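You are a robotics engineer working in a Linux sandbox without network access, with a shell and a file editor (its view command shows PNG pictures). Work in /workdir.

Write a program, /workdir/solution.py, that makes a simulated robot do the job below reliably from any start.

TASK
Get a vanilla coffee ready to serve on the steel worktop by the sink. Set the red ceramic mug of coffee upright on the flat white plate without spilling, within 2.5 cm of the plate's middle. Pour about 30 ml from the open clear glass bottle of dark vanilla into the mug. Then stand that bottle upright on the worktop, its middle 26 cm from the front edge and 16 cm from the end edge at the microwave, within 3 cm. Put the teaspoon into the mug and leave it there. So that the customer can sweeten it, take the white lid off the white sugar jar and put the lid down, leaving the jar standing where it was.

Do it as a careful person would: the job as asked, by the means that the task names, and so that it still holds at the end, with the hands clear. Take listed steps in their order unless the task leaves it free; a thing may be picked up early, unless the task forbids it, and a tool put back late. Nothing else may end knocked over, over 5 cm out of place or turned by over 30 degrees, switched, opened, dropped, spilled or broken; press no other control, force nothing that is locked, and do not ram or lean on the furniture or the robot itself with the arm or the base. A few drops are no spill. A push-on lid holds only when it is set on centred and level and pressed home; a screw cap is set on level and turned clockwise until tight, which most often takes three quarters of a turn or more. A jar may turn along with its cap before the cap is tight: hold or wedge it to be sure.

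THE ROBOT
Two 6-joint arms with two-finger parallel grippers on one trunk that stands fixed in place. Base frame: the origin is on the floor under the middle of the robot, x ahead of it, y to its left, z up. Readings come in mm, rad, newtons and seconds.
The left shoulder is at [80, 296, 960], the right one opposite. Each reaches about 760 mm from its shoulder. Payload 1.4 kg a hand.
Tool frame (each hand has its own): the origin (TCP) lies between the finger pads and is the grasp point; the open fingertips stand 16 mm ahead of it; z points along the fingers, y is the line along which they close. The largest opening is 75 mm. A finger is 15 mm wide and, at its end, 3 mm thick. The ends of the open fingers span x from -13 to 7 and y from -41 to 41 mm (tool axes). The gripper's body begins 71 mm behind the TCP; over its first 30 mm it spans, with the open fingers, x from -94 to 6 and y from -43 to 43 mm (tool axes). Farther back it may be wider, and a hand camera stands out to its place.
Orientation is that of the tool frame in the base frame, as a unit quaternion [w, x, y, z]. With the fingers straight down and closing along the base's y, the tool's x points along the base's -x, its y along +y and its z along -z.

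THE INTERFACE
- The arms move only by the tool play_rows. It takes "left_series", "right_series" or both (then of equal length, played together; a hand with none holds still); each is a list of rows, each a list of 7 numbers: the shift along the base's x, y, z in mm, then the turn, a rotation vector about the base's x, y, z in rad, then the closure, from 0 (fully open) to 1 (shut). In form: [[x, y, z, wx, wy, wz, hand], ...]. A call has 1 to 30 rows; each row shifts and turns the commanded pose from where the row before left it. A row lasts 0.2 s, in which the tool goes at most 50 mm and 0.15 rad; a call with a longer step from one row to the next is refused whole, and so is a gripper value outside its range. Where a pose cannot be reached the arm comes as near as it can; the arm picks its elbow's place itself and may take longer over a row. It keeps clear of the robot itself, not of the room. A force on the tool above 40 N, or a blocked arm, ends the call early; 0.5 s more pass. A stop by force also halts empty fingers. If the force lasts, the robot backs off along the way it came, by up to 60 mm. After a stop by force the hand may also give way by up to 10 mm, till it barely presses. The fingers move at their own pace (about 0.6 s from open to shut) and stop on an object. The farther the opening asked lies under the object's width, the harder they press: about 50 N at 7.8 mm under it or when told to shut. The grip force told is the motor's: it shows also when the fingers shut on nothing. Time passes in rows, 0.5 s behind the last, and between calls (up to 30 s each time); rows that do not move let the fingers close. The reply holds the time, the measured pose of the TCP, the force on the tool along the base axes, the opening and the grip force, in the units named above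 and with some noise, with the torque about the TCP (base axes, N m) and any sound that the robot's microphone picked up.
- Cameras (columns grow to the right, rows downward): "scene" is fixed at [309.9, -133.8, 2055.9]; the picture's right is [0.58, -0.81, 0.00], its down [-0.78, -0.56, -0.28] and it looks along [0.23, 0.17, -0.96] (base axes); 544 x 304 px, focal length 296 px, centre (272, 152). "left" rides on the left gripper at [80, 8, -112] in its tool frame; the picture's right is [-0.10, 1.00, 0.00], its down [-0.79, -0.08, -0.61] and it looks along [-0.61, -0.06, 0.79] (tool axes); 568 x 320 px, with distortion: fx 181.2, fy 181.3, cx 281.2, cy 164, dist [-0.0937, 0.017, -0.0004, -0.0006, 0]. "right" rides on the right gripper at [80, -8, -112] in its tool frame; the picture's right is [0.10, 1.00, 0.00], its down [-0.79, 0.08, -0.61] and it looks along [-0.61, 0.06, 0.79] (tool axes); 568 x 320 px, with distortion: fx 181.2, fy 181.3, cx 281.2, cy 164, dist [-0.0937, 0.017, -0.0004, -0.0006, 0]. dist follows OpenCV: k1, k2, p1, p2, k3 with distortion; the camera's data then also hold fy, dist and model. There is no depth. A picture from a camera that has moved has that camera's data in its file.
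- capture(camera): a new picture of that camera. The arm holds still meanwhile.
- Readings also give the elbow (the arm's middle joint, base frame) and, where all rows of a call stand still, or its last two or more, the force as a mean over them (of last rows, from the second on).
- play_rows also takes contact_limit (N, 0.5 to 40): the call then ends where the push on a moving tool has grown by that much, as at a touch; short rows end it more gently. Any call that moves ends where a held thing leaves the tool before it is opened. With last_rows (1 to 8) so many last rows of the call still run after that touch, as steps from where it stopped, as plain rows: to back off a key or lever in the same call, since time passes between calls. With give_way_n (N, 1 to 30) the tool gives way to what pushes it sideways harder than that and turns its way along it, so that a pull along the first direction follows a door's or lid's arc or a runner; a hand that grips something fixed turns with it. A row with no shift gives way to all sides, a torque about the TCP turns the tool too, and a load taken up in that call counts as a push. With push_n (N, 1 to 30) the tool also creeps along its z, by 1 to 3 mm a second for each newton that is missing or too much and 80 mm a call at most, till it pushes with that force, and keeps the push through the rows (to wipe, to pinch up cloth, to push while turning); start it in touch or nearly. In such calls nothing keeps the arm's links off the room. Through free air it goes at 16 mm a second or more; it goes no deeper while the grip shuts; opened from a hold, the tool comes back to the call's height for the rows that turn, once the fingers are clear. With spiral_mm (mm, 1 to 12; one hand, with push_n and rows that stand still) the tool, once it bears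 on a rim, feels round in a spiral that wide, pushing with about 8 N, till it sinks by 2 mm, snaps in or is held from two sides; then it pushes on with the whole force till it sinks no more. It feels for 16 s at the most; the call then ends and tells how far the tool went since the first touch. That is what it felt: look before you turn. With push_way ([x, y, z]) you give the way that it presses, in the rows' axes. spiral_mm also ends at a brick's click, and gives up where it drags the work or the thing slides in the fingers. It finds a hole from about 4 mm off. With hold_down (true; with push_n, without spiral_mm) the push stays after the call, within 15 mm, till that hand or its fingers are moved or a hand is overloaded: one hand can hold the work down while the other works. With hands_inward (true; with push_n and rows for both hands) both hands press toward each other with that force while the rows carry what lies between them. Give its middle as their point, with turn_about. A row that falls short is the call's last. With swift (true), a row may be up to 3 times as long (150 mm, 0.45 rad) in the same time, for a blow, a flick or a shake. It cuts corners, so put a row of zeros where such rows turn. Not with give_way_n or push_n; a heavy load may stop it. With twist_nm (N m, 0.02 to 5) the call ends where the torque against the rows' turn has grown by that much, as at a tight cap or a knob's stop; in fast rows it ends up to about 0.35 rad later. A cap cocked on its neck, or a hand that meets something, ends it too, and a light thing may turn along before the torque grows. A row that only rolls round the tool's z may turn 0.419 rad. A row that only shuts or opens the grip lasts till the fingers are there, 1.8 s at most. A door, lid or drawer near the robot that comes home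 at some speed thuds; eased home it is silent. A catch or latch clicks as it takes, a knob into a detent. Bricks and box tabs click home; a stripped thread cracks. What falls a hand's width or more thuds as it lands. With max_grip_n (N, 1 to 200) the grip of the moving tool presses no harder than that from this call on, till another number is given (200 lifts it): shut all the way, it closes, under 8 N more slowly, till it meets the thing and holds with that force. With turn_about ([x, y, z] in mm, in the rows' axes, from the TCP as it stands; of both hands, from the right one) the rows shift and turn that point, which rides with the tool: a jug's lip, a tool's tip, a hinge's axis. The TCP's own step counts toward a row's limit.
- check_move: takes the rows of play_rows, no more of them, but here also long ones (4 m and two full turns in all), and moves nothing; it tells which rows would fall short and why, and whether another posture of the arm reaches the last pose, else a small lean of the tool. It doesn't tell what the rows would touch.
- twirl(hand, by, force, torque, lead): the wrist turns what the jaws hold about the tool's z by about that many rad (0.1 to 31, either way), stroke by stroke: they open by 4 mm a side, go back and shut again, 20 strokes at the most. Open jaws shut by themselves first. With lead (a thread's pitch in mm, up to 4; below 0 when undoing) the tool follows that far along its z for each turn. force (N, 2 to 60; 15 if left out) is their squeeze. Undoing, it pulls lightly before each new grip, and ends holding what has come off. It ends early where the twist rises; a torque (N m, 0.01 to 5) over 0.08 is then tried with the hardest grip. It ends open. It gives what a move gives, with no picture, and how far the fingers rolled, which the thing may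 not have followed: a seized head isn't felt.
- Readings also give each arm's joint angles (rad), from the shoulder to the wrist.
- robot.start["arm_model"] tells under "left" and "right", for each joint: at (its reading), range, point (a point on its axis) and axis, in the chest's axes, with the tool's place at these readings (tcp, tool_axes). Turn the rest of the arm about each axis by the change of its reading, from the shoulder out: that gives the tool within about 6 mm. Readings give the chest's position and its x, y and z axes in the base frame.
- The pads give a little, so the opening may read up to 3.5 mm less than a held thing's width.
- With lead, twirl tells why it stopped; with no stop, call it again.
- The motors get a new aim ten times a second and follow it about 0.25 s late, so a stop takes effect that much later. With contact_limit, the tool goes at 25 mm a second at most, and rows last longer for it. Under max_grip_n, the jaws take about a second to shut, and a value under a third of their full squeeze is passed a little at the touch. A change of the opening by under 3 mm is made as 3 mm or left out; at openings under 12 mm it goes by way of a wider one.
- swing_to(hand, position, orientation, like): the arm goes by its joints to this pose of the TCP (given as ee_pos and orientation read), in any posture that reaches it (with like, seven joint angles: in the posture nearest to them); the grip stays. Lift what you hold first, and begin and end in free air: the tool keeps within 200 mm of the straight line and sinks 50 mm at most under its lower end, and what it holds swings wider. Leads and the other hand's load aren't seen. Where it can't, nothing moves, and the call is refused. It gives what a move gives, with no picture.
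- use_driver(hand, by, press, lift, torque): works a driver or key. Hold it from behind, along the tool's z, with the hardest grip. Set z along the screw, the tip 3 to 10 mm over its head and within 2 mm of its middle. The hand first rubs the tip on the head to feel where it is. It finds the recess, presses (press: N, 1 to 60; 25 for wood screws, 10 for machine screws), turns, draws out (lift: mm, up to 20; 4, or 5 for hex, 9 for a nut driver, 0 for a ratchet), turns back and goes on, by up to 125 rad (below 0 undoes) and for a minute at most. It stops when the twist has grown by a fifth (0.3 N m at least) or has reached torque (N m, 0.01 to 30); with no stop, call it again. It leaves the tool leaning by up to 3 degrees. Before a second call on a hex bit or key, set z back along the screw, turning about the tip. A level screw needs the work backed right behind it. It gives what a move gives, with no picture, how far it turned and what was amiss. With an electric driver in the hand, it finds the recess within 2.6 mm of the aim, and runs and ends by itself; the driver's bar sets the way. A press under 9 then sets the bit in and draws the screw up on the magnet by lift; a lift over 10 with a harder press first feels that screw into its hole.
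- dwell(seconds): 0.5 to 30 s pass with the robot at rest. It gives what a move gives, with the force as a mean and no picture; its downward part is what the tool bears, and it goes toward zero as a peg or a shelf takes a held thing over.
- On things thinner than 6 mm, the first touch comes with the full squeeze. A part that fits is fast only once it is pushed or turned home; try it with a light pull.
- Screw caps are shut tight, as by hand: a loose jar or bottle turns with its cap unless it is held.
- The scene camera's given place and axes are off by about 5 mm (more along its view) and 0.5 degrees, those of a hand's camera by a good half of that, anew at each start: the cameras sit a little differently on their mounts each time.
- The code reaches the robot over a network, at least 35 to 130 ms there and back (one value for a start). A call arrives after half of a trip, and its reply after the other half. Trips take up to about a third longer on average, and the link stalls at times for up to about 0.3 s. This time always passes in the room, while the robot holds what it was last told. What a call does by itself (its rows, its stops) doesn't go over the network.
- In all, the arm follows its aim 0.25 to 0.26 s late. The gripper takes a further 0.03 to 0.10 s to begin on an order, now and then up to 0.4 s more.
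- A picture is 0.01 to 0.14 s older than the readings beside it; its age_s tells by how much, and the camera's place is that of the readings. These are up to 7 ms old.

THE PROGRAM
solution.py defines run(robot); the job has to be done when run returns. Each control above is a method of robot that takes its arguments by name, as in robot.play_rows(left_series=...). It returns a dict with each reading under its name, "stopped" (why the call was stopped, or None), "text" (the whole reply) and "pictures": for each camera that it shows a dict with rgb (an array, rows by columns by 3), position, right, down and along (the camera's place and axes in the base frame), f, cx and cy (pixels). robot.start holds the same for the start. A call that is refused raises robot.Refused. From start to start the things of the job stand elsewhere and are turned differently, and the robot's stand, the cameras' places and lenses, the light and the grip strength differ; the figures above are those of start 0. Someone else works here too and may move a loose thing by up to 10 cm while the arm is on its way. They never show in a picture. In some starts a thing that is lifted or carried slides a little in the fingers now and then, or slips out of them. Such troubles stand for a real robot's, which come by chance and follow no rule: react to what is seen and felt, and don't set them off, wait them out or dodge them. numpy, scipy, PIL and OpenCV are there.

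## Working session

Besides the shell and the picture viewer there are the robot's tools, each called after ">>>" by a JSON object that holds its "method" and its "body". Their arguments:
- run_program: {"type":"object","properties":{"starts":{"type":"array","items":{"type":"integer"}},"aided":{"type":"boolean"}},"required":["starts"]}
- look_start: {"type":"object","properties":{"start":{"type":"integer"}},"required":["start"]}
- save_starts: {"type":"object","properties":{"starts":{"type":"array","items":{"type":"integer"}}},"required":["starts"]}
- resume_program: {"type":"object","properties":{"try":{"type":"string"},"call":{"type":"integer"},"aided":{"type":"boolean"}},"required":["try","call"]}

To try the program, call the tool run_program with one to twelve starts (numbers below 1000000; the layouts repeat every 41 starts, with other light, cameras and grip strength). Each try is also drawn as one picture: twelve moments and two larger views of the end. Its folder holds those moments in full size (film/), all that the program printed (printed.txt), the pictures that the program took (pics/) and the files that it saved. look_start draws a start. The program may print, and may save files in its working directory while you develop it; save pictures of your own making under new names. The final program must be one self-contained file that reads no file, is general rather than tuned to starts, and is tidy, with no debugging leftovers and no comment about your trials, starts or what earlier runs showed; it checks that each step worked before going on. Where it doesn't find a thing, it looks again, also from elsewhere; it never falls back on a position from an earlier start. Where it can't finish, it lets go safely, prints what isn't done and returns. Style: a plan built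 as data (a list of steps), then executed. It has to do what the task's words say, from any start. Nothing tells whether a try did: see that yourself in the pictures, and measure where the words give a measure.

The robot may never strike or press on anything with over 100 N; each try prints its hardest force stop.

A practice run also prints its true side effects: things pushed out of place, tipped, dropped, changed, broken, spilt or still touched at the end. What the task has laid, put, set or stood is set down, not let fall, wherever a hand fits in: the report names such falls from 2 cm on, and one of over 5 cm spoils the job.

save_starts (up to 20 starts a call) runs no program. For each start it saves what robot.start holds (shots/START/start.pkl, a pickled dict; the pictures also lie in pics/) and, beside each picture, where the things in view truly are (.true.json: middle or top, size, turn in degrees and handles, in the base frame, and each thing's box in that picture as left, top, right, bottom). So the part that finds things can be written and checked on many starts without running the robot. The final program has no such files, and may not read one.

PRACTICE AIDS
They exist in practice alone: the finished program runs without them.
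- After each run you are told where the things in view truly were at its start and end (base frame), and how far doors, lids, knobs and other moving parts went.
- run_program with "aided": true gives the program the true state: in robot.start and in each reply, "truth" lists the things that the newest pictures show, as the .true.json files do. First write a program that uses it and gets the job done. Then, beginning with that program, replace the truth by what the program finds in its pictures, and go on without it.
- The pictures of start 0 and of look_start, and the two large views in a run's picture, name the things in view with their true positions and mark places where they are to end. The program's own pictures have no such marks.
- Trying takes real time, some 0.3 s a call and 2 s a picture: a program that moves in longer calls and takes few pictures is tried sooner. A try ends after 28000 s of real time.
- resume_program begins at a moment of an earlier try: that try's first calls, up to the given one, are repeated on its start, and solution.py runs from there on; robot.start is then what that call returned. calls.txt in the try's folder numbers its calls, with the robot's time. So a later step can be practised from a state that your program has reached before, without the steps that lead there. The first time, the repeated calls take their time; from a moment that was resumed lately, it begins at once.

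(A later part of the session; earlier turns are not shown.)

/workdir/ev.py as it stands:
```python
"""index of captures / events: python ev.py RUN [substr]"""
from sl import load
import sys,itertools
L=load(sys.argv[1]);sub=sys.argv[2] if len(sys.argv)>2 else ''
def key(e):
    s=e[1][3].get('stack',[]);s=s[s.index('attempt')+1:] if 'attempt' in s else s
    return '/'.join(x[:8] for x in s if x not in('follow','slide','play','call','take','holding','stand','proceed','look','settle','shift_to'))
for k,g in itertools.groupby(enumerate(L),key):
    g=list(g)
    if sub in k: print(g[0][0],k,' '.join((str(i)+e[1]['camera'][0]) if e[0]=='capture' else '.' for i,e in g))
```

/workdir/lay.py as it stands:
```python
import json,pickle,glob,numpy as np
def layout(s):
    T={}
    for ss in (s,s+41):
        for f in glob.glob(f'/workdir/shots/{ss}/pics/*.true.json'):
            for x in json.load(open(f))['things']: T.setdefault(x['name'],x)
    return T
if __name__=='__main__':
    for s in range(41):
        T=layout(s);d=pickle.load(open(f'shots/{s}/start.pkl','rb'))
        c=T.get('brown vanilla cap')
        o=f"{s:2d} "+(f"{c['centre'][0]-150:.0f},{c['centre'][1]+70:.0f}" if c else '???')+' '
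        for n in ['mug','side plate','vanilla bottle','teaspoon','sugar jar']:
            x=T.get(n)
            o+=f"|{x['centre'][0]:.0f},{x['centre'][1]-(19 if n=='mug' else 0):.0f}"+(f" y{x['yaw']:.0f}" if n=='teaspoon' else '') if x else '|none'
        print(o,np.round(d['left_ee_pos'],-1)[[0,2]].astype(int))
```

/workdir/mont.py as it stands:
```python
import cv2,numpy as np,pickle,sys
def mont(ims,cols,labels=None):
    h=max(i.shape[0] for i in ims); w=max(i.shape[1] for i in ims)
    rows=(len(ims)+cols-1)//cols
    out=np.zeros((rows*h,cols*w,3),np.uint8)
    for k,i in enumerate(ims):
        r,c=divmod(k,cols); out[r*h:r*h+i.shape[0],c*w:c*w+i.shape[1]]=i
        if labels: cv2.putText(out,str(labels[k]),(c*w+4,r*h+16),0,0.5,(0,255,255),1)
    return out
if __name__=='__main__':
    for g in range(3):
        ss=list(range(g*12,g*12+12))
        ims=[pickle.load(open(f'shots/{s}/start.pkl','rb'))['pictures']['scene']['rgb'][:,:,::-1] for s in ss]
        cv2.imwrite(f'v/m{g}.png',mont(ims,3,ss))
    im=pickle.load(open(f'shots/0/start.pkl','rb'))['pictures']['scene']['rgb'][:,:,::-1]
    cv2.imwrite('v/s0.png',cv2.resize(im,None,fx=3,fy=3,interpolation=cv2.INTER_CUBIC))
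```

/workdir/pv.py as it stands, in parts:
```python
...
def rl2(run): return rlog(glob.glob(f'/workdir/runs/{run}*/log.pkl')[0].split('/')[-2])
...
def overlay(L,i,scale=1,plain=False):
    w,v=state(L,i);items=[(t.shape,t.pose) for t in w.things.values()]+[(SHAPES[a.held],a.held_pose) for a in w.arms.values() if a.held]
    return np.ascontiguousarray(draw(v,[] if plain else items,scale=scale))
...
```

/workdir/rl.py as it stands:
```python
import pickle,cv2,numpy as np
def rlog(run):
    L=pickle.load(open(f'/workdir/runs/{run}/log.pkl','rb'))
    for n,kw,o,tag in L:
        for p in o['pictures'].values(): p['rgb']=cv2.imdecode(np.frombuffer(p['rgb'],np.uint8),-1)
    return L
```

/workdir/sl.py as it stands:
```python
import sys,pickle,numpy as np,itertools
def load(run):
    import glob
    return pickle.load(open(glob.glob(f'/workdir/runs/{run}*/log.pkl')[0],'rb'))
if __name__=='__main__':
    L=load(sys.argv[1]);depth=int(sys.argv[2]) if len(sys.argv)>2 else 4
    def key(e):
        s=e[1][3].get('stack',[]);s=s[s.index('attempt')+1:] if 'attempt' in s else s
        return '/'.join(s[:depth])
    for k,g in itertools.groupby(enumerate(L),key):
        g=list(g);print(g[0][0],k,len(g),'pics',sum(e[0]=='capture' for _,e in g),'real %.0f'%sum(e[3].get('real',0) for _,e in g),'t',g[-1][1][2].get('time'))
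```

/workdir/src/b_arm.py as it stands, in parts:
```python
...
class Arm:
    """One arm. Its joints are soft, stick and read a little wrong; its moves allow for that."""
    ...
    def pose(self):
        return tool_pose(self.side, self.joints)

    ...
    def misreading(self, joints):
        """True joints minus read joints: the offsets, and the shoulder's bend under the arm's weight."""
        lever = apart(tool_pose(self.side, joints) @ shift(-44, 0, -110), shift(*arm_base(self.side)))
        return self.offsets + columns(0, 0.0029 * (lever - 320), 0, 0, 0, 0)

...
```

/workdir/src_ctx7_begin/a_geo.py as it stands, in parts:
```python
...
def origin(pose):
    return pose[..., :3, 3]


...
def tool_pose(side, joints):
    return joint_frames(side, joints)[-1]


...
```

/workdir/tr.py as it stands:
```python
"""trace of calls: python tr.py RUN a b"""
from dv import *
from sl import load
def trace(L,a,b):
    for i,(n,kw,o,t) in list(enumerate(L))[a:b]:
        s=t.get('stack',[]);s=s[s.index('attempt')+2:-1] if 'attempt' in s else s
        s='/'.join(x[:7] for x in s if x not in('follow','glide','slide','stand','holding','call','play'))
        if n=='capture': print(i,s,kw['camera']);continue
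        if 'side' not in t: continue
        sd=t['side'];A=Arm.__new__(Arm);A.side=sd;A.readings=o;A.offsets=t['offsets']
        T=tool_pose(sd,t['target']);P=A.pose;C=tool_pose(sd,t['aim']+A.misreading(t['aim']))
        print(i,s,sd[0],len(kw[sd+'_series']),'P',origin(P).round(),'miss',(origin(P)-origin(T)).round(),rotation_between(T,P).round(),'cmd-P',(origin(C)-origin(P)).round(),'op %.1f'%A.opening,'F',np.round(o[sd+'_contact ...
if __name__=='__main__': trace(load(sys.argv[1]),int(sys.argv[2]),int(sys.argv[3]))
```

```bash
cd /workdir; python tr.py 021_start78 316 364 | cut -c1-230; cat runs/021_start78*/printed.txt | head -20; ls runs/021_start78*
```

```text
316 close_o/travel/proceed l 18 P [ 472.  -12. 1141.] miss [ 3. -3. -2.] [-0. -0.  0.] cmd-P [ 2. -1. -4.] op 74.7 F [1. 1. 2.] pull 0.0 
317 close_o/travel/proceed/look left
318 close_o/travel/proceed l 5 P [ 496.  -47. 1063.] miss [ 2.  1. -9.] [1. 1. 0.] cmd-P [-1. -3. -2.] op 74.7 F [-8.  4. -3.] pull 0.0 
319 close_o/travel/proceed/look left
320 close_o/travel/proceed l 5 P [508. -74. 984.] miss [-0.  1. -3.] [-0.  0.  0.] cmd-P [-1. -3. -3.] op 74.7 F [ 2. -1.  2.] pull 0.0 
321 close_o/travel/proceed/look left
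322 close_o/shift_t l 5 P [ 502. -106.  981.] miss [-1. -1.  2.] [-0. -0. -0.] cmd-P [ 3. -1. -3.] op 74.7 F [-10.   6.  -2.] pull 0.0 
323 close_o/shift_t l 6 P [ 498. -136.  977.] miss [-1. -0.  1.] [-0. -0. -0.] cmd-P [ 3. -2. -3.] op 74.7 F [-7.  5. -3.] pull 0.0 
324 close_o/grip l 2 P [ 500. -136.  977.] miss [ 1. -1.  1.] [-0. -0.  0.] cmd-P [ 1. -1. -3.] op 58.1 F [-7.  5.  1.] pull 0.0 
325 close_o/travel/proceed r 10 P [ 358. -295. 1144.] miss [ 1. -1. -6.] [ 0.  1. -0.] cmd-P [1. 2. 4.] op 75.0 F [-3.  1. -3.] pull 0.0 
326 close_o/travel/proceed/look right
327 close_o/travel/proceed r 6 P [ 424. -254. 1113.] miss [ 0. -2. -1.] [-0. -0. -0.] cmd-P [1. 4. 1.] op 75.0 F [-3.  0. -2.] pull 0.0 
328 close_o/travel/proceed/look right
329 close_o/travel/proceed r 5 P [ 486. -204. 1073.] miss [ 3. -1. -1.] [ 0. -0.  0.] cmd-P [-0.  4.  1.] op 75.0 F [-9.  1. -6.] pull 0.0 
330 close_o/travel/proceed/look right
331 close_o/shift_t r 6 P [ 494. -173. 1059.] miss [-0.  0.  0.] [ 0. -0.  0.] cmd-P [-0.  2. -5.] op 75.0 F [ 1. -2.  3.] pull 0.0 
332 close_o/shift_t r 6 P [ 502. -144. 1046.] miss [-1. -3.  1.] [ 0.  0. -0.] cmd-P [ 0.  6. -5.] op 75.0 F [-3. -2.  0.] pull 0.0 
333 close_o/settle r 3 P [ 503. -144. 1047.] miss [-0. -3.  1.] [-0.  0. -1.] cmd-P [-0.  8. -4.] op 75.0 F [ 2. -3.  5.] pull 0.0 
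334 close_o/grip r 2 P [ 505. -145. 1046.] miss [ 2. -3.  0.] [-1. -0. -1.] cmd-P [-2.  8. -4.] op 65.9 F [ 3. -2.  3.] pull 0.0 
335 pull_li/bear l 6 P [ 502. -134.  973.] miss [ 3.  1. -2.] [ 0. -0.  0.] cmd-P [ -9.  11. -55.] op 58.0 F [-4.  2.  7.] pull -6 
336 pull_li/bear r 5 P [ 506. -144. 1047.] miss [ 2. -2.  1.] [-1. -0. -1.] cmd-P [ 1. 18. 40.] op 65.9 F [ 4. -2. -6.] pull 6 
337 pull_li/bear l 4 P [ 501. -134.  971.] miss [ 2.  1. -4.] [1. 0. 0.] cmd-P [-13.  18. -76.] op 58.0 F [-9.  5.  7.] pull -9 
338 pull_li/bear r 4 P [ 506. -144. 1049.] miss [ 3. -2.  3.] [-0. -1. -1.] cmd-P [ 2. 21. 53.] op 65.9 F [13. -1. -2.] pull 9 
339 pull_li/bear l 4 P [ 501. -133.  971.] miss [ 2.  2. -5.] [1. 0. 0.] cmd-P [-20.  24. -97.] op 58.0 F [-6.  4. 12.] pull -12 
340 pull_li/bear r 4 P [ 505. -143. 1050.] miss [ 2. -2.  4.] [-0. -1. -1.] cmd-P [ 3. 24. 68.] op 65.9 F [  3.  -3. -12.] pull 12 
341 pull_li/bear l 5 P [ 502. -134.  976.] miss [2. 1. 0.] [-0. -1. -0.] cmd-P [ -30.   36. -131.] op 57.8 F [-3.  2.  0.] pull -16 STOP
342 park/let_go/relax l 3 P [ 502. -134.  976.] miss [ 0. -0.  1.] [-0. -0. -0.] cmd-P [-0.  0. -1.] op 57.8 F [-6.  2.  0.] pull 0.0 
343 park/let_go/grip l 2 P [ 502. -134.  977.] miss [ 0. -0.  1.] [-0. -0. -0.] cmd-P [-0.  0. -1.] op 74.9 F [ 2. -1.  1.] pull 0.0 
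344 park/let_go/shift_t l 8 P [510. -72. 973.] miss [ -0.   1. -12.] [1. 1. 0.] cmd-P [-1.  1. 16.] op 74.9 F [ 7. -4.  0.] pull 0.0 
345 park/let_go/relax r 7 P [ 513. -149. 1042.] miss [ 8. -4. -4.] [ 0.  2. -3.] cmd-P [-9.  2. -4.] op 65.9 F [-2. -1. 17.] pull 0.0 
346 park/let_go/grip r 2 P [ 505. -169.  975.] miss [ -1. -24. -71.] [-7. 12. -5.] cmd-P [ 0. 21. 63.] op 75.0 F [-0.  0.  1.] pull 0.0 
347 park/let_go/shift_t r 10 P [ 485. -250.  943.] miss [ -2. -24. -69.] [-7. 12. -4.] cmd-P [ 3. 22. 66.] op 75.0 F [-4.  1. -0.] pull 0.0 
348 park/travel/proceed l 24 P [ 227.  324. 1159.] miss [-1. -0. -7.] [-1.  0.  0.] cmd-P [-3. -0.  6.] op 74.9 F [ 1. -1.  3.] pull 0.0 
349 park/travel/proceed r 20 P [ 227. -353. 1098.] miss [ -1. -28. -68.] [ 9. 10. -4.] cmd-P [-0. 27. 68.] op 75.0 F [ 2.  2. -1.] pull 0.0 
350 clear_h/park/travel/proceed r 7 P [ 224. -350. 1098.] miss [ -4. -25. -68.] [ 9. 10. -4.] cmd-P [ 1. 27. 71.] op 75.0 F [ 0.  1. -3.] pull 0.0 
351 clear_h/park/travel/proceed r 8 P [ 224. -351. 1098.] miss [ -3. -26. -68.] [ 9. 10. -4.] cmd-P [ 2. 26. 72.] op 75.0 F [-0. -2. -3.] pull 0.0 
352 clear_h/park/travel/proceed r 7 P [ 225. -351. 1100.] miss [ -3. -26. -66.] [ 9.  9. -4.] cmd-P [ 1. 27. 70.] op 75.0 F [2. 1. 2.] pull 0.0 
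353 clear_h/park/travel/proceed r 7 P [ 224. -350. 1098.] miss [ -3. -25. -68.] [ 9. 10. -4.] cmd-P [ 2. 26. 73.] op 75.0 F [-1.  1. -3.] pull 0.0 
354 clear_h/park/travel/proceed r 7 P [ 223. -349. 1097.] miss [ -5. -24. -69.] [ 9. 10. -4.] cmd-P [ 1. 26. 72.] op 75.0 F [ 0.  0. -3.] pull 0.0 
355 clear_h/park/travel/proceed r 8 P [ 225. -351. 1099.] miss [ -3. -26. -67.] [ 9. 10. -4.] cmd-P [ 1. 26. 71.] op 75.0 F [ 0.  0. -2.] pull 0.0 
356 clear_h/park/travel/proceed r 7 P [ 225. -352. 1098.] miss [ -3. -27. -68.] [ 9. 10. -4.] cmd-P [ 2. 27. 72.] op 75.0 F [-1. -1. -2.] pull 0.0 
357 clear_h/park/travel/proceed r 7 P [ 223. -348. 1095.] miss [ -5. -23. -71.] [ 9. 10. -4.] cmd-P [ 2. 25. 74.] op 75.0 F [-2. -2. -2.] pull 0.0 
358 clear_h/park/travel/proceed r 8 P [ 224. -350. 1098.] miss [ -4. -25. -68.] [ 9. 10. -4.] cmd-P [ 3. 26. 73.] op 75.0 F [-1. -2.  0.] pull 0.0 
359 park/travel/proceed r 7 P [ 225. -350. 1098.] miss [ -3. -25. -67.] [ 9. 10. -4.] cmd-P [ 1. 26. 72.] op 75.0 F [ 0. -0. -2.] pull 0.0 
360 clear_h/park/travel/proceed r 7 P [ 225. -349. 1098.] miss [ -3. -24. -68.] [ 9. 10. -4.] cmd-P [ 1. 25. 72.] op 75.0 F [-2. -2. -3.] pull 0.0 
361 park/travel/proceed r 7 P [ 221. -350. 1097.] miss [ -6. -25. -69.] [ 9. 10. -4.] cmd-P [ 3. 27. 72.] op 75.0 F [ 0. -0. -3.] pull 0.0 
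362 clear_h/park/travel/proceed r 8 P [ 225. -350. 1098.] miss [ -3. -25. -67.] [ 9. 10. -4.] cmd-P [ 2. 26. 72.] op 75.0 F [-1. -1. -2.] pull 0.0 
363 park/travel/proceed r 7 P [ 223. -351. 1099.] miss [ -5. -26. -67.] [ 9. 10. -4.] cmd-P [ 2. 27. 71.] op 75.0 F [-2. -3. -3.] pull 0.0 
Trouble (pour 30 ml of vanilla into the mug): the coffee's level does not show
Trouble (put the teaspoon into the mug): something has been moved
Trouble (take the lid off the sugar jar): the left arm was stopped: stopped in row 5 (left hand): the arm was blocked; the commanded pose is now the measured one
Trouble (look at the outcome): the right hand is held back
Trouble (find the things): the right hand is held back
Trouble (find the things): the right hand is held back
Trouble (find the things): the right hand is held back
Trouble (find the things): the right hand is held back
Trouble (find the things): the right hand is held back
Trouble (find the things): the right hand is held back
Trouble (find the things): the right hand is held back
Trouble (find the things): the right hand is held back
Trouble (take the lid off the sugar jar): the right hand is held back
Trouble (look at the outcome): the right hand is held back
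Trouble (take the lid off the sugar jar): the right hand is held back
Trouble (look at the outcome): the right hand is held back
Trouble (take the lid off the sugar jar): the right hand is held back
Trouble (look at the outcome): the right hand is held back
Trouble (take the lid off the sugar jar): the right hand is held back
Trouble (look at the outcome): the right hand is held back
calls.txt
film
film.png
log.pkl
pics
printed.txt
solution.py
```

```bash
cd /workdir; cat > t32.py <<'E'
"""lid pulls in all runs"""
from dv import *
from sl import load
import glob,os,pickle
for d in sorted(glob.glob('runs/*/log.pkl')):
    run=d.split('/')[1]
    if int(run[:3])<12: continue
    try: L=pickle.load(open(d,'rb'))
    except Exception as e: continue
    out=[]
    for i,(n,kw,o,t) in enumerate(L):
        if 'bear' in t.get('stack',[]) and 'side' in t:
            sd=t['side'];A=Arm.__new__(Arm);A.side=sd;A.readings=o;A.offsets=t['offsets']
            P=A.pose;C=tool_pose(sd,t['aim']+A.misreading(t['aim']))
            out.append('%+d:%d/%d%s%s'%(t['pull'],norm(origin(C)-origin(P)),np.abs(t['aim']-A.read).max(),'POP' if 'heard: pop' in o['text'] else '','STOP' if o['stopped'] else ''))
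    if out: print(run,' '.join(out[-5:]))
E
python t32.py; grep -h "stopped" runs/*/printed.txt | sed 's/.*was stopped//' | sort | uniq -c
```

```text
      1 : stopped in row 1 (right hand): the force on the tool passed its limit at 40 N (the readings are from after the stop); the commanded pose is now the measured one
      1 : stopped in row 1 (right hand): the held thing left the tool; the commanded pose is now the measured one
      1 : stopped in row 10 (left hand): the held thing left the tool; the commanded pose is now the measured one
      1 : stopped in row 13 (left hand): the held thing left the tool; the commanded pose is now the measured one
      1 : stopped in row 2 (right hand): the held thing left the tool; the commanded pose is now the measured one
      1 : stopped in row 21 (right hand): the held thing left the tool; the commanded pose is now the measured one
      1 : stopped in row 4 (left hand): the force on the tool passed its limit at 40 N (the readings are from after the stop); the commanded pose is now the measured one
      1 : stopped in row 4 (right hand): the arm was blocked; the commanded pose is now the measured one
      1 : stopped in row 5 (left hand): the arm was blocked; the commanded pose is now the measured one
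      2 : stopped in row 5 (right hand): the held thing left the tool; the commanded pose is now the measured one
      2 : stopped in row 6 (left hand): the held thing left the tool; the commanded pose is now the measured one
      2 : stopped in row 7 (left hand): the held thing left the tool; the commanded pose is now the measured one
      1 : stopped in row 7 (right hand): the held thing left the tool; the commanded pose is now the measured one
      1 : stopped in row 8 (left hand): the held thing left the tool; the commanded pose is now the measured one
      1 : stopped in row 9 (left hand): the held thing left the tool; the commanded pose is now the measured one
      1 : stopped in row 9 (right hand): the force on the tool passed its limit at 40 N (the readings are from after the stop); the commanded pose is now the measured one
      1 : {reply['stopped']}")
      1 chest axes: [[1.0, 0.0, 0.0], [0.0, 1.0, 0.0], [0.0, 0.0, 1.0]] ['stopped', 'text', 'time', 'left_ee_pos', 'left_orientation', 'left_contact_force', 'left_ft_torque', 'left_opening', 'left_finger_force', 'left_joint angles', 'left_elbow', 'right_ee_pos', 'right_orientation', 'right_contact_force', 'right_ft_torque', 'right_opening', 'right_finger_force', 'right_joint angles', 'right_elbow', "left joints allow a turn about the tool's z of", 'chest position', 'chest axes', 'truth', 'pictures']
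      1 taken ['stopped', 'text', 'taken', 'truth', 'pictures']Traceback (most recent call last):
  File "/workdir/t32.py", line 11, in <module>
    for i,(n,kw,o,t) in enumerate(L):
          ^^^^^^^^^^
ValueError: not enough values to unpack (expected 4, got 3)
```

```bash
cd /workdir; cat runs/021_start70*/printed.txt | head -30; python ev.py 021_start70 | sed -n '/dip_spoo/,$p' | cut -c1-150 | head -120
```

```text
Trouble (set the mug on the plate): the mug has slid in the fingers
Trouble (put the teaspoon into the mug): the fingers have missed the spoon
Trouble (take the lid off the sugar jar): something has been moved
Trouble (take the lid off the sugar jar): the right arm was stopped: stopped in row 4 (right hand): the arm was blocked; the commanded pose is now the measured one
Trouble (look at the outcome): the left arm was stopped: stopped in row 4 (left hand): the force on the tool passed its limit at 40 N (the readings are from after the stop); the commanded pose is now the measured one
Trouble (find the things): not found: lid
Trouble (find the things): not found: lid
Trouble (find the things): not found: lid
Trouble (find the things): not found: lid
Trouble (find the things): not found: lid
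Trouble (find the things): not found: lid
Trouble (find the things): not found: lid
Trouble (find the things): not found: lid
Trouble (set the mug on the plate): no hand can take the mug
Trouble (set the mug on the plate): no hand can take the mug
Trouble (set the mug on the plate): no hand can take the mug
Trouble (set the mug on the plate): no hand can take the mug
Trouble (set the mug on the plate): no hand can take the mug
Trouble (set the mug on the plate): no hand can take the mug
Trouble (set the mug on the plate): no hand can take the mug
Not done: set the mug on the plate
calls 603 real 2956 cpu 355
202 dip_spoo/pick/close_on/travel . 203r . 205r . 207r
208 dip_spoo/pick/close_on .
209 dip_spoo/pick/close_on/touch_do . .
211 dip_spoo/pick/close_on/grip .
212 dip_spoo/pick/lift .
213 dip_spoo/set_down/lower/carry .
214 dip_spoo/set_down/lower/touch_do . .
216 dip_spoo/set_down/let_go/relax .
217 dip_spoo/set_down/let_go/grip .
218 dip_spoo/set_down/let_go .
219 dip_spoo/review/park/travel .
220 dip_spoo/review 220s 221l 222r
223 dip_spoo/pick/close_on/travel . 224r . 226r . 228r
229 dip_spoo/pick/close_on .
230 dip_spoo/pick/close_on/touch_do . .
232 dip_spoo/pick/close_on/grip .
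233 review/park/let_go/relax .
234 review/park/let_go/grip .
235 review/park/let_go .
236 review/park/travel .
237 review 237s 238l 239r
240 dip_spoo/pick/close_on/travel . 241r . 243r . 245r
246 dip_spoo/pick/close_on .
247 dip_spoo/pick/close_on/touch_do . .
249 dip_spoo/pick/close_on/grip .
250 dip_spoo/pick/lift .
251 dip_spoo/set_down/lower/carry .
252 dip_spoo/set_down/lower/touch_do . .
254 dip_spoo/set_down/let_go/relax .
255 dip_spoo/set_down/let_go/grip .
256 dip_spoo/set_down/let_go .
257 dip_spoo/review/park/travel .
258 dip_spoo/review 258s 259l 260r
261 dip_spoo/pick/close_on/travel . 262r . 264r . 266r
267 dip_spoo/pick/close_on .
268 dip_spoo/pick/close_on/touch_do . .
270 dip_spoo/pick/close_on/grip .
271 dip_spoo/pick/lift .
272 dip_spoo/travel . 273s . 275s . 277s 278l 279r
280 dip_spoo/touch_do . . .
283 dip_spoo/let_go/relax .
284 dip_spoo/let_go/grip .
285 dip_spoo/let_go .
286 review/park/travel .
287 review 287s 288l 289r
290 open_jar/close_on/travel . 291r . 293r 294s . 296r
297 open_jar/close_on . . . .
301 open_jar/close_on/grip .
302 open_jar/close_on/travel . 303l . 305l . 307l 308s 309r
310 review/park/let_go/relax .
311 review/park/let_go/grip .
312 review/park/let_go .
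313 review/park/travel . .
315 review 315s 316l 317r
318 open_jar/close_on/travel . 319r . 321r . 323r
324 open_jar/close_on . .
326 open_jar/close_on/grip .
327 open_jar/close_on/travel . 328l . 330l . 332l
333 open_jar/close_on . .
335 open_jar/close_on/grip .
336 open_jar/pull_lid/bear . . . . . . .
343 review/park/let_go/relax .
344 review/park/let_go/grip .
345 review/park/let_go .
346 review/park/let_go/relax .
347 review/park/let_go/grip .
348 review/park/let_go .
349 review/park/travel .
350 survey/clear_ha/park/travel . .
352 survey/clear_ha/park/travel/steady . .
354 survey 354s 355l 356r . 358l . 360l . . 363r . 365r . . 368l . 370l . . 373r . 375r . 377s 378l 379r . 381l . 383l . . 386r . 388r . . 391l . 393l
538 review 538s 539l 540r 541s 542l 543r 544s 545l 546r 547s 548l 549r 550s 551l 552r 553s 554l 555r 556s 557l 558r
559 open_jar/close_on/travel .
560 open_jar/close_on/travel/steady .
561 open_jar/close_on/travel 561r . 563r . 565r
566 open_jar/close_on . . .
569 open_jar/close_on/grip .
570 open_jar/close_on/travel . 571l . 573l . 575l
576 open_jar/close_on . .
578 open_jar/close_on/grip .
579 open_jar/pull_lid/bear .
580 open_jar/pull_lid .
581 open_jar/let_go/relax .
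582 open_jar/let_go/grip .
583 open_jar/let_go .
584 review/park/travel .
585 review/park/travel/steady .
586 review 586s 587l 588r
589 lay_lid/put_asid/set_down/lower/carry . .
591 lay_lid/put_asid/set_down/lower/touch_do . .
593 lay_lid/put_asid/set_down/let_go/relax .
594 lay_lid/put_asid/set_down/let_go/grip .
595 lay_lid/put_asid/set_down/let_go .
596 lay_lid/put_asid/review/park/travel .
597 lay_lid/put_asid/review 597s 598l 599r
600 review 600s 601l 602r
```

```bash
cd /workdir; sed -i 's/    for i,(n,kw,o,t) in enumerate(L):/    if len(L[0])!=4: continue\n    for i,(n,kw,o,t) in enumerate(L):/' t32.py; python t32.py; python tr.py 021_start70 333 354 | cut -c1-230;  python tr.py 021_start70 576 586 | cut -c1-230
```

```text
333 close_o/shift_t l 6 P [ 489.  135. 1061.] miss [-1.  0.  0.] [-0.  0. -0.] cmd-P [ 2. -2. -7.] op 75.1 F [0. 1. 2.] pull 0.0 
334 close_o/shift_t l 6 P [ 501.  102. 1048.] miss [ 2. -0. -0.] [-0. -0. -0.] cmd-P [ 1. -2. -3.] op 75.1 F [-2.  1.  0.] pull 0.0 
335 close_o/grip l 2 P [ 500.  102. 1048.] miss [ 1. -0. -1.] [-0. -0. -0.] cmd-P [ 2. -2. -3.] op 65.9 F [ 1. -0.  2.] pull 0.0 
336 pull_li/bear r 6 P [504.  98. 975.] miss [ 2. -1. -1.] [-0. -0. -0.] cmd-P [-10. -10. -53.] op 60.8 F [ 3.  1. 10.] pull -6 
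337 pull_li/bear l 5 P [ 500.  102. 1049.] miss [ 1. -0.  1.] [-0. -0. -0.] cmd-P [  3. -11.  41.] op 65.9 F [ -4.   2. -11.] pull 6 
338 pull_li/bear r 4 P [503.  99. 974.] miss [ 1.  0. -2.] [-0. -0. -0.] cmd-P [-14. -17. -74.] op 60.8 F [-6. -2.  8.] pull -9 
339 pull_li/bear l 4 P [ 500.  102. 1050.] miss [ 1. -1.  2.] [-0. -0.  0.] cmd-P [  5. -14.  56.] op 65.9 F [  0.   1. -12.] pull 9 
340 pull_li/bear r 4 P [504.  98. 973.] miss [ 1. -1. -3.] [-0.  0. -0.] cmd-P [-20. -23. -93.] op 60.8 F [-4. -0. 13.] pull -12 
341 pull_li/bear l 4 P [ 500.  102. 1051.] miss [ 1. -1.  3.] [-0. -1.  0.] cmd-P [  5. -17.  72.] op 65.9 F [ -5.   2. -18.] pull 12 
342 pull_li/bear r 4 P [503. 100. 977.] miss [1. 1. 1.] [ 1. -0.  0.] cmd-P [ -29.  -35. -124.] op 60.8 F [0. 1. 1.] pull -16 STOP
343 park/let_go/relax l 7 P [ 504.  105. 1044.] miss [ 4.  1. -4.] [ 0.  1. -0.] cmd-P [-4.  1. -5.] op 65.9 F [-7.  2. 16.] pull 0.0 
344 park/let_go/grip l 2 P [ 500.  119. 1004.] miss [  0.  16. -43.] [3. 9. 3.] cmd-P [ -1. -13.  35.] op 75.1 F [-1.  1.  8.] pull 0.0 
345 park/let_go/shift_t l 9 P [478. 197. 963.] miss [ -5.  17. -73.] [ 7. 12.  3.] cmd-P [  7. -15.  70.] op 75.1 F [-7. -0. -3.] pull 0.0 
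346 park/let_go/relax r 3 P [506.  96. 976.] miss [ 0. -1. -0.] [-0. -0. -0.] cmd-P [ 2. -1.  3.] op 60.8 F [3. 2. 1.] pull 0.0 
347 park/let_go/grip r 2 P [506.  95. 974.] miss [-0. -2. -2.] [-1.  0. -1.] cmd-P [3. 1. 5.] op 74.8 F [-5. -2. -1.] pull 0.0 
348 park/let_go/shift_t r 8 P [512.  33. 973.] miss [ -1.  -1. -10.] [-1.  1. -1.] cmd-P [ 2. -1. 19.] op 74.8 F [ 5.  2. -2.] pull 0.0 
349 park/travel/proceed l 18 P [473. 204. 935.] miss [ 246. -121. -231.] [ -3.  26. -69.] cmd-P [-247.  121.  231.] op 75.1 F [ 0. -0. -1.] pull 0.0 STOP
350 clear_h/park/travel/proceed l 16 P [ 229.  326. 1167.] miss [1. 1. 1.] [ 1. -1.  0.] cmd-P [-3. -0. -1.] op 75.1 F [-0. -0.  0.] pull 0.0 
351 clear_h/park/travel/proceed r 20 P [ 225. -324. 1148.] miss [ -3.   1. -18.] [ 1.  1. -2.] cmd-P [-1. -0. 17.] op 74.8 F [1. 2. 1.] pull 0.0 
352 clear_h/park/travel/proceed/steady/settle r 3 P [ 230. -326. 1156.] miss [  3.  -1. -10.] [1. 2. 0.] cmd-P [ 1. -0. 21.] op 74.8 F [-0.  1. -3.] pull 0.0 
353 clear_h/park/travel/proceed/steady/settle r 3 P [ 223. -323. 1160.] miss [-4.  2. -6.] [0. 1. 0.] cmd-P [ 0.  0. 21.] op 74.8 F [ 2.  2. -2.] pull 0.0 
576 close_o/shift_t l 5 P [ 492.  119. 1059.] miss [-2. -1.  0.] [-0.  0. -0.] cmd-P [ 1. -2. -5.] op 75.1 F [2. 0. 2.] pull 0.0 
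577 close_o/shift_t l 6 P [ 502.   88. 1048.] miss [-0.  0.  2.] [-0. -0. -0.] cmd-P [ 2. -3. -2.] op 75.1 F [-5.  2. -2.] pull 0.0 
578 close_o/grip l 2 P [ 502.   88. 1048.] miss [-0.  0.  1.] [ 0. -0. -0.] cmd-P [ 2. -3. -2.] op 65.9 F [-1.  2. -0.] pull 0.0 
579 pull_li/bear r 6 P [506.  85. 971.] miss [-0.  0. -4.] [-1.  0. -0.] cmd-P [ -2. -12. -31.] op 48.9 F [2. 0. 6.] pull -6 
580 pull_li l 9 P [ 503.   89. 1086.] miss [ 0.  1. -2.] [0. 0. 0.] cmd-P [-1. -4.  0.] op 65.9 F [-11.   3.  -7.] pull 0.2 
581 let_go/relax r 4 P [505.  87. 971.] miss [-1.  3.  1.] [ 1. -0.  0.] cmd-P [ 1. -0.  9.] op 48.6 F [7. 1. 3.] pull 0.0 
582 let_go/grip r 2 P [507.  87. 970.] miss [-0.  3. -0.] [ 0. -0. -0.] cmd-P [-1. -1. 11.] op 74.8 F [5. 1. 3.] pull 0.0 
583 let_go/shift_t r 7 P [510.  27. 961.] miss [ -4.   1. -17.] [-2.  1. -1.] cmd-P [ 2. -4. 21.] op 74.8 F [8. 3. 1.] pull 0.0 
584 park/travel/proceed r 21 P [ 224. -325. 1148.] miss [ -4.   0. -18.] [ 1.  1. -2.] cmd-P [-0.  0. 17.] op 74.8 F [ 1.  2. -0.] pull 0.0 
585 park/travel/proceed/steady/settle r 3 P [ 231. -325. 1158.] miss [ 3.  0. -8.] [1. 2. 1.] cmd-P [ 2.  0. 19.] op 74.8 F [ 2.  2. -4.] pull 0.0 Traceback (most recent call last):
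  File "/workdir/t32.py", line 13, in <module>
    if 'bear' in t.get('stack',[]) and 'side' in t:
                 ^^^^^
AttributeError: 'NoneType' object has no attribute 'get'
```

```bash
cd /workdir; sed -i "s/if 'bear' in t.get/if t and 'bear' in t.get/" t32.py; python t32.py
```

```text
017_start0 +9:33/4 -13:84/7POP +12:40/5 +0:5/0 +0:9/1
018_start85 -6:41/4 +6:34/3 -9:60/6POP
018_start90 -6:51/3 +6:38/2POP
018_start91 -6:50/4POP
019_start109 -6:51/4 +6:7/0POP
019_start111 -6:53/4 +6:8/0POP
019_start112 -6:38/4POP
019_start124 -6:47/4 +6:33/2 -9:65/7POP
019_start132 -6:49/4 +6:36/2 -9:70/7 +9:15/2POP
019_start86 -6:51/3 +6:11/0POP
019_start92 -6:44/4 +6:13/1POP
020_start12 -6:54/3 +6:19/2POP
020_start157 -6:33/4 +6:18/1POP
020_start33 -6:53/6 +6:18/2POP
020_start49 -6:53/3 +6:11/1POP
020_start5 +12:64/5 -16:114/10 +16:82/6 -20:137/13 +20:101/8
020_start66 +9:41/4 -12:93/7 +12:53/5 -16:121/10 +16:29/5POP
020_start72 -6:59/6 +6:14/1POP
020_start78 -6:52/3 +6:42/3 -9:73/5POP
021_start12 -6:51/4 +6:33/2 -9:70/6POP
021_start19 -6:55/4 +6:14/1POP
021_start23 -6:41/4 +6:10/1POP
021_start3 -6:48/3POP
021_start45 -6:56/4 +6:16/1POP
021_start49 -6:54/4 +6:23/2POP
021_start70 +9:58/4 -12:97/8 +12:74/5 -16:131/12STOP -6:33/3POP
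021_start78 -9:78/6 +9:57/4 -12:102/8 +12:72/6 -16:138/12STOP
```

```bash
cd /workdir; cat > t32.py <<'E'
"""lid pulls in all runs"""
from dv import *
import glob,os,pickle
for d in sorted(glob.glob('runs/*/log.pkl')):
    run=d.split('/')[1]
    if int(run[:3])<17: continue
    L=pickle.load(open(d,'rb'))
    if len(L[0])!=4: continue
    out=[]
    for i,(n,kw,o,t) in enumerate(L):
        if t and 'bear' in t.get('stack',[]) and 'side' in t:
            sd=t['side'];A=Arm.__new__(Arm);A.side=sd;A.readings=o;A.offsets=t['offsets']
            P=A.pose;C=tool_pose(sd,t['aim']+A.misreading(t['aim']))
            if t['pull']==-6:
                od='left' if sd=='right' else 'right'
                B=Arm.__new__(Arm);B.side=od;B.readings=L[i-1][2];B.offsets=L[i-1][3]['offsets']
                A0=Arm.__new__(Arm);A0.side=sd;A0.readings=L[i-1][2];A0.offsets=t['offsets']
                out.append('| %d hold op %.1f z %.0f pull op %.1f z %.0f pitch %.0f f %.0f/%.0f'%(i,A0.opening,A0.pose[2,3]-910,B.opening,B.pose[2,3]-910,np.degrees(np.arcsin(-B.pose[2,2])),o[sd+'_finger_force'],o[od+'_finger_force']))
            if 'heard: pop' in o['text'] or o['stopped']: out.append('%+d%s%s'%(t['pull'],'POP' if 'heard: pop' in o['text'] else '','STOP' if o['stopped'] else ''))
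    if out: print(run,' '.join(out))
E
python t32.py; python ev.py 020_start5 pull_lid
```

```text
017_start0 -13POP
018_start85 | 345 hold op 58.4 z 47 pull op 65.8 z 137 pitch 50 f 54/54 -9POP
018_start90 | 319 hold op 58.8 z 48 pull op 65.8 z 136 pitch 42 f 59/60 +6POP
018_start91 | 300 hold op 58.8 z 51 pull op 65.9 z 136 pitch 50 f 59/59 -6POP
019_start109 | 269 hold op 47.5 z 65 pull op 66.0 z 141 pitch 50 f 57/57 +6POP
019_start111 | 317 hold op 47.2 z 66 pull op 66.0 z 135 pitch 42 f 57/58 +6POP
019_start112 | 212 hold op 47.5 z 70 pull op 64.8 z 138 pitch 50 f 47/54 -6POP
019_start124 | 233 hold op 46.2 z 72 pull op 65.9 z 138 pitch 50 f 53/54 -9POP
019_start132 | 257 hold op 49.1 z 67 pull op 66.0 z 135 pitch 50 f 59/59 +9POP
019_start86 | 296 hold op 47.6 z 65 pull op 65.5 z 136 pitch 42 f 51/52 +6POP
019_start92 | 225 hold op 48.3 z 71 pull op 66.2 z 143 pitch 42 f 54/54 +6POP
020_start12 | 311 hold op 48.2 z 74 pull op 65.5 z 137 pitch 50 f 52/52 +6POP
020_start157 | 202 hold op 46.5 z 74 pull op 64.7 z 135 pitch 42 f 51/52 +6POP
020_start33 | 192 hold op 46.3 z 72 pull op 65.2 z 134 pitch 50 f 45/53 +6POP
020_start49 | 472 hold op 47.0 z 66 pull op 65.4 z 138 pitch 42 f 59/60 +6POP
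020_start5 | 225 hold op 56.4 z 69 pull op 66.0 z 138 pitch 50 f 50/50
020_start66 | 187 hold op 51.4 z 67 pull op 65.5 z 137 pitch 50 f 56/57 +16POP
020_start72 | 314 hold op 45.8 z 62 pull op 65.8 z 135 pitch 50 f 50/51 +6POP
020_start78 | 219 hold op 48.8 z 63 pull op 65.7 z 134 pitch 42 f 48/56 -9POP
021_start12 | 237 hold op 47.6 z 73 pull op 65.5 z 135 pitch 50 f 52/52 -9POP
021_start19 | 238 hold op 48.8 z 64 pull op 65.8 z 135 pitch 50 f 57/57 +6POP
021_start23 | 186 hold op 46.4 z 71 pull op 65.2 z 135 pitch 50 f 49/50 +6POP
021_start3 | 356 hold op 46.2 z 70 pull op 64.9 z 136 pitch 50 f 52/54 -6POP
021_start45 | 198 hold op 48.3 z 68 pull op 65.0 z 135 pitch 42 f 51/50 +6POP
021_start49 | 227 hold op 46.7 z 67 pull op 65.8 z 135 pitch 42 f 57/60 +6POP
021_start70 | 336 hold op 60.8 z 67 pull op 65.9 z 138 pitch 42 f 58/58 -16STOP | 579 hold op 48.9 z 63 pull op 65.9 z 138 pitch 42 f 54/58 -6POP
021_start78 | 335 hold op 58.1 z 66 pull op 65.9 z 136 pitch 42 f 54/55 -16STOP
225 open_jar/pull_lid/bear . . . . . . . . . .
235 open_jar/pull_lid .
```

```bash
cd /workdir; python ev.py 021_start19 open_jar; python ev.py 020_start5 open_jar; cat > t33.py <<'E'
from pv import *
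ims=[]
for run,ix in (('021_start78',(321,326,330)),('021_start70',(323,328,332)),('021_start19',(224,229,233))):
    L=rl2(run)
    for i in ix:
        while L[i][0]!='capture': i+=1
        ims.append(overlay(L,i,1,True))
cv2.imwrite('v/a.png',mont(ims,3,list(range(9))))
E
python t33.py
```

```text
220 open_jar/close_on/travel . 221r . 223r . 225r
226 open_jar/close_on . .
228 open_jar/close_on/grip .
229 open_jar/close_on/travel . 230l . 232l . 234l
235 open_jar/close_on . .
237 open_jar/close_on/grip .
238 open_jar/pull_lid/bear . .
240 open_jar/pull_lid .
241 open_jar/let_go/relax .
242 open_jar/let_go/grip .
243 open_jar/let_go .
184 open_jar/close_on/travel . 185r . 187r . 189r
190 open_jar/close_on . .
192 open_jar/close_on/grip .
200 open_jar/close_on/travel . 201r . 203r . 205r
206 open_jar/close_on . .
208 open_jar/close_on/grip .
209 open_jar/lower/carry/lift . .
211 open_jar/lower/carry . .
213 open_jar/lower/touch_do . .
215 open_jar/relax .
216 open_jar/close_on/travel . 217l . 219l . 221l
222 open_jar/close_on . .
224 open_jar/close_on/grip .
225 open_jar/pull_lid/bear . . . . . . . . . .
235 open_jar/pull_lid .
236 open_jar/relax .
```

View /workdir/v/a.png

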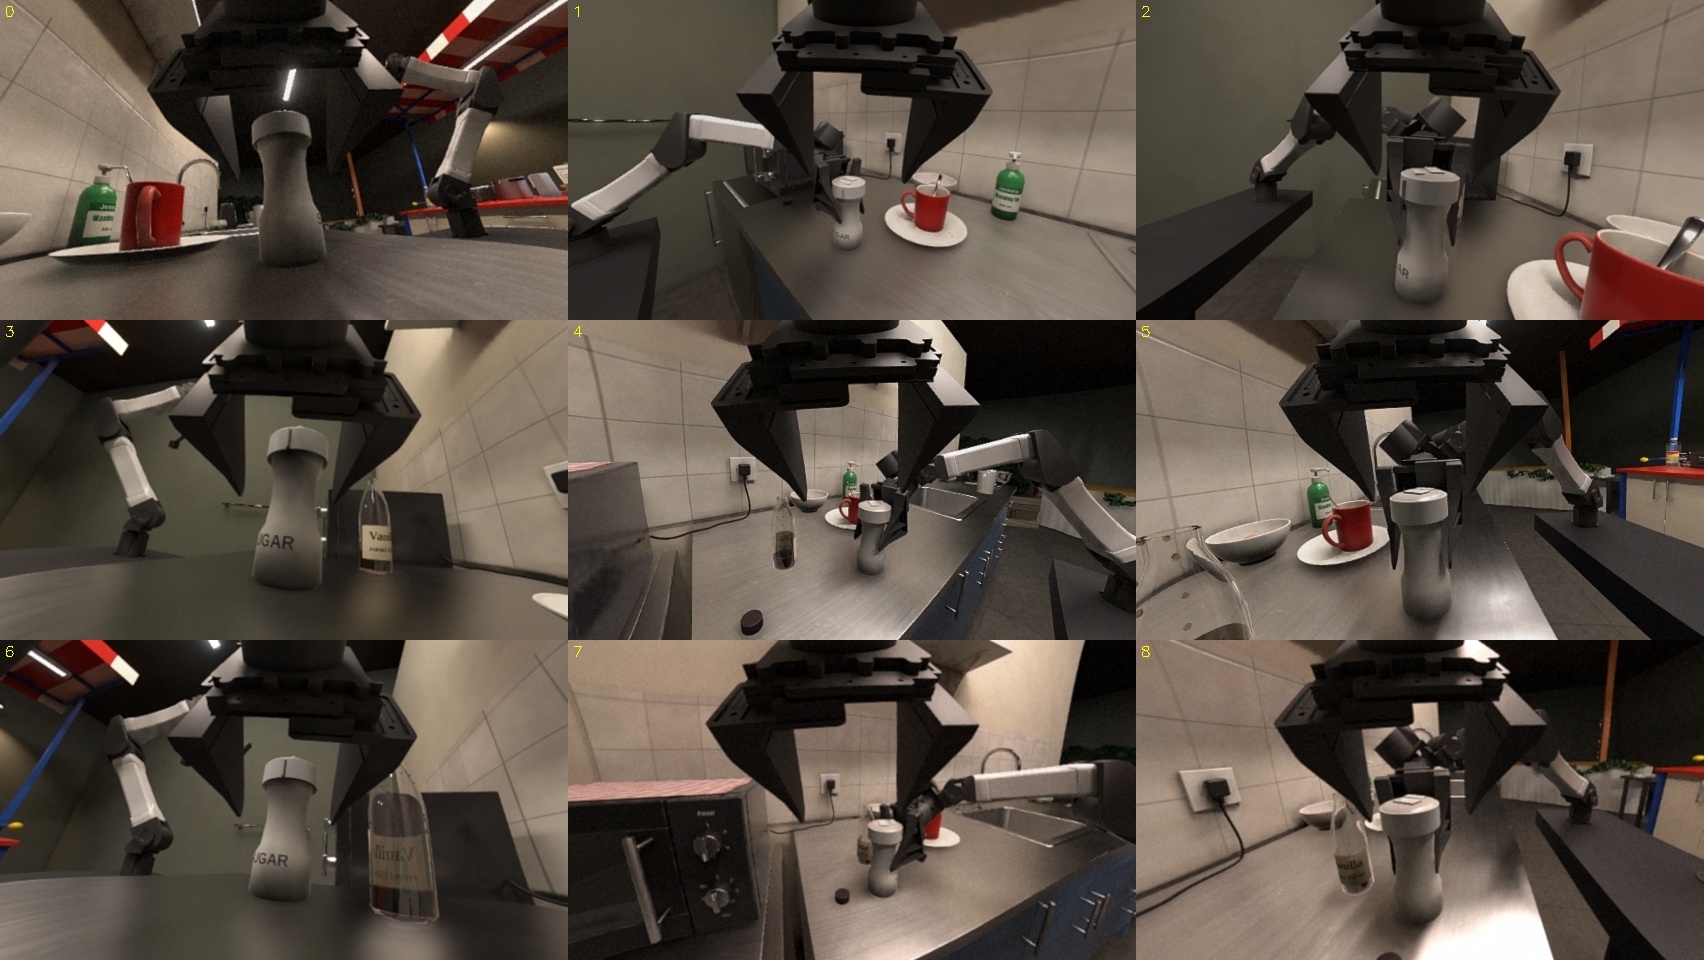

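```bash
cd /workdir; cat runs/021_start23*/printed.txt; python ev.py 021_start23 | sed -n '/^4[0-9] /,/stand_bo/p' | cut -c1-170 | head -50
```

```text
Trouble (pour 30 ml of vanilla into the mug): the right hand is held back
All is done.
calls 219 real 1180 cpu 56
40 set_mug/set_down/let_go/relax .
41 set_mug/set_down/let_go/grip .
42 set_mug/set_down/let_go .
43 review/park/travel .
44 review 44s 45l 46r
47 pour/pick/close_on/travel . 48r . 50r . 52r
53 pour/pick/close_on . . .
56 pour/pick/close_on/grip .
57 pour/pick/held_wal 57r
58 pour/pick/lift .
59 pour/carry/lift .
60 pour/carry/lift/steady .
61 review 61s 62l 63r
64 pour/carry/lift .
65 pour/carry . .
67 pour/carry/steady .
68 pour/carry 68s . 70s .
72 pour/carry/steady .
73 pour/carry 73s
74 pour/held_wal 74r
75 pour/travel . 76l 77s . 79l 80s . 82l
83 pour/dose 83l . . . 87l . . 90l . . 93l . . 96l . . 99l . . 102l . . 105l . . 108l . . 111l . . 114l
115 review/park/travel .
116 review 116s 117l 118r
119 stand_bo/set_down/lower/carry . .
```

```bash
cd /workdir; python ev.py 021_start3 | grep -v "let_go\|/grip\|park" | cut -c1-150 | head -120
```

```text
0  .
1 survey . . 3s 4l 5r . 7l . 9l . . 12r . 14r .
16 set_mug/pick/close_on/travel . 17r . 19r . 21r
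22 set_mug/pick/close_on . .
25 set_mug/pick/lift .
26 set_mug/set_down/lower/carry . 27s 28l . 30s 31l . 33s 34l
35 set_mug/set_down/lower/regauge 35r
36 set_mug/set_down/lower/touch_do . . .
43 review 43s 44l 45r
46 pour/pick/close_on/travel . 47l . 49l . 51l
52 pour/pick/close_on . .
55 pour/pick/held_wal 55l
56 pour/pick/lift .
57 pour/carry/lift .
58 pour/carry . . 60s . 62s . 64s
65 pour/held_wal 65l
66 pour/travel . 67r . 69r . 71r
72 pour/dose 72r . . . 76r . . 79r . . 82r . . 85r . . 88r . . 91r . . 94r . . 97r . . 100r . . 103r . 105r
107 review 107s 108l 109r
110 pour/carry . 111s
112 pour/held_wal 112l
113 pour/travel . 114r . 116r . 118r
119 pour/dose 119r . . . . 124r . . 127r . . 130r . . 133r . . 136r . . 139r . . 142r . . 145r . . 148r . 150r
152 review 152s 153l 154r
155 pour/carry . 156s
157 pour/held_wal 157l
158 pour/travel . 159r . 161r . 163r
164 pour/dose 164r . . . 168r . . 171r . . 174r . . 177r . . 180r . . 183r . . 186r . . 189r . . 192r . 194r
196 review 196s 197l 198r
199 pour/carry . 200s
201 pour/held_wal 201l
202 pour/travel . 203r . 205r . 207r
208 pour/dose 208r . . . 212r . . 215r . . 218r . . 221r . . 224r . . 227r . . 230r . . 233r . . 236r . . 239r . 241r
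243 review 243s 244l 245r
246 pour/carry . 247s
248 pour/held_wal 248l
249 pour/travel . 250r . 252r . 254r
255 pour/dose 255r . . . 259r . . 262r . . 265r . . 268r . . 271r . . 274r . . 277r . . 280r . . 283r . . 286r . 288r
290 review 290s 291l 292r
293 stand_bo/set_down/lower/carry . .
295 stand_bo/set_down/lower/touch_do . . .
302 review 302s 303l 304r
305 dip_spoo/pick/close_on/travel . 306r . 308r . 310r
311 dip_spoo/pick/close_on .
312 dip_spoo/pick/close_on/touch_do . .
315 dip_spoo/pick/lift .
316 dip_spoo/travel . 317s . 319s . 321s
322 dip_spoo/touch_do . . .
329 review 329s 330l 331r
332 open_jar/close_on/travel . 333r . 335r . 337r
338 open_jar/close_on . .
341 open_jar/lower/carry/lift .
342 open_jar/lower/carry . .
344 open_jar/lower/touch_do . .
346 open_jar/relax .
347 open_jar/close_on/travel . 348l . 350l . 352l
353 open_jar/close_on . .
356 open_jar/pull_lid/bear .
357 open_jar/pull_lid .
358 open_jar/relax .
359 review 359s 360l 361r
362 lay_lid/put_asid/set_down/lower/carry . .
364 lay_lid/put_asid/set_down/lower/touch_do . .
370 lay_lid/put_asid/review 370s 371l 372r
373 review 373s 374l 375r
376 return_j/set_down/lower/carry/lift .
377 return_j/set_down/lower/carry . .
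379 return_j/set_down/lower/carry/steady . . .
382 return_j/set_down/lower/touch_do . . .
389 review 389s 390l 391r
```

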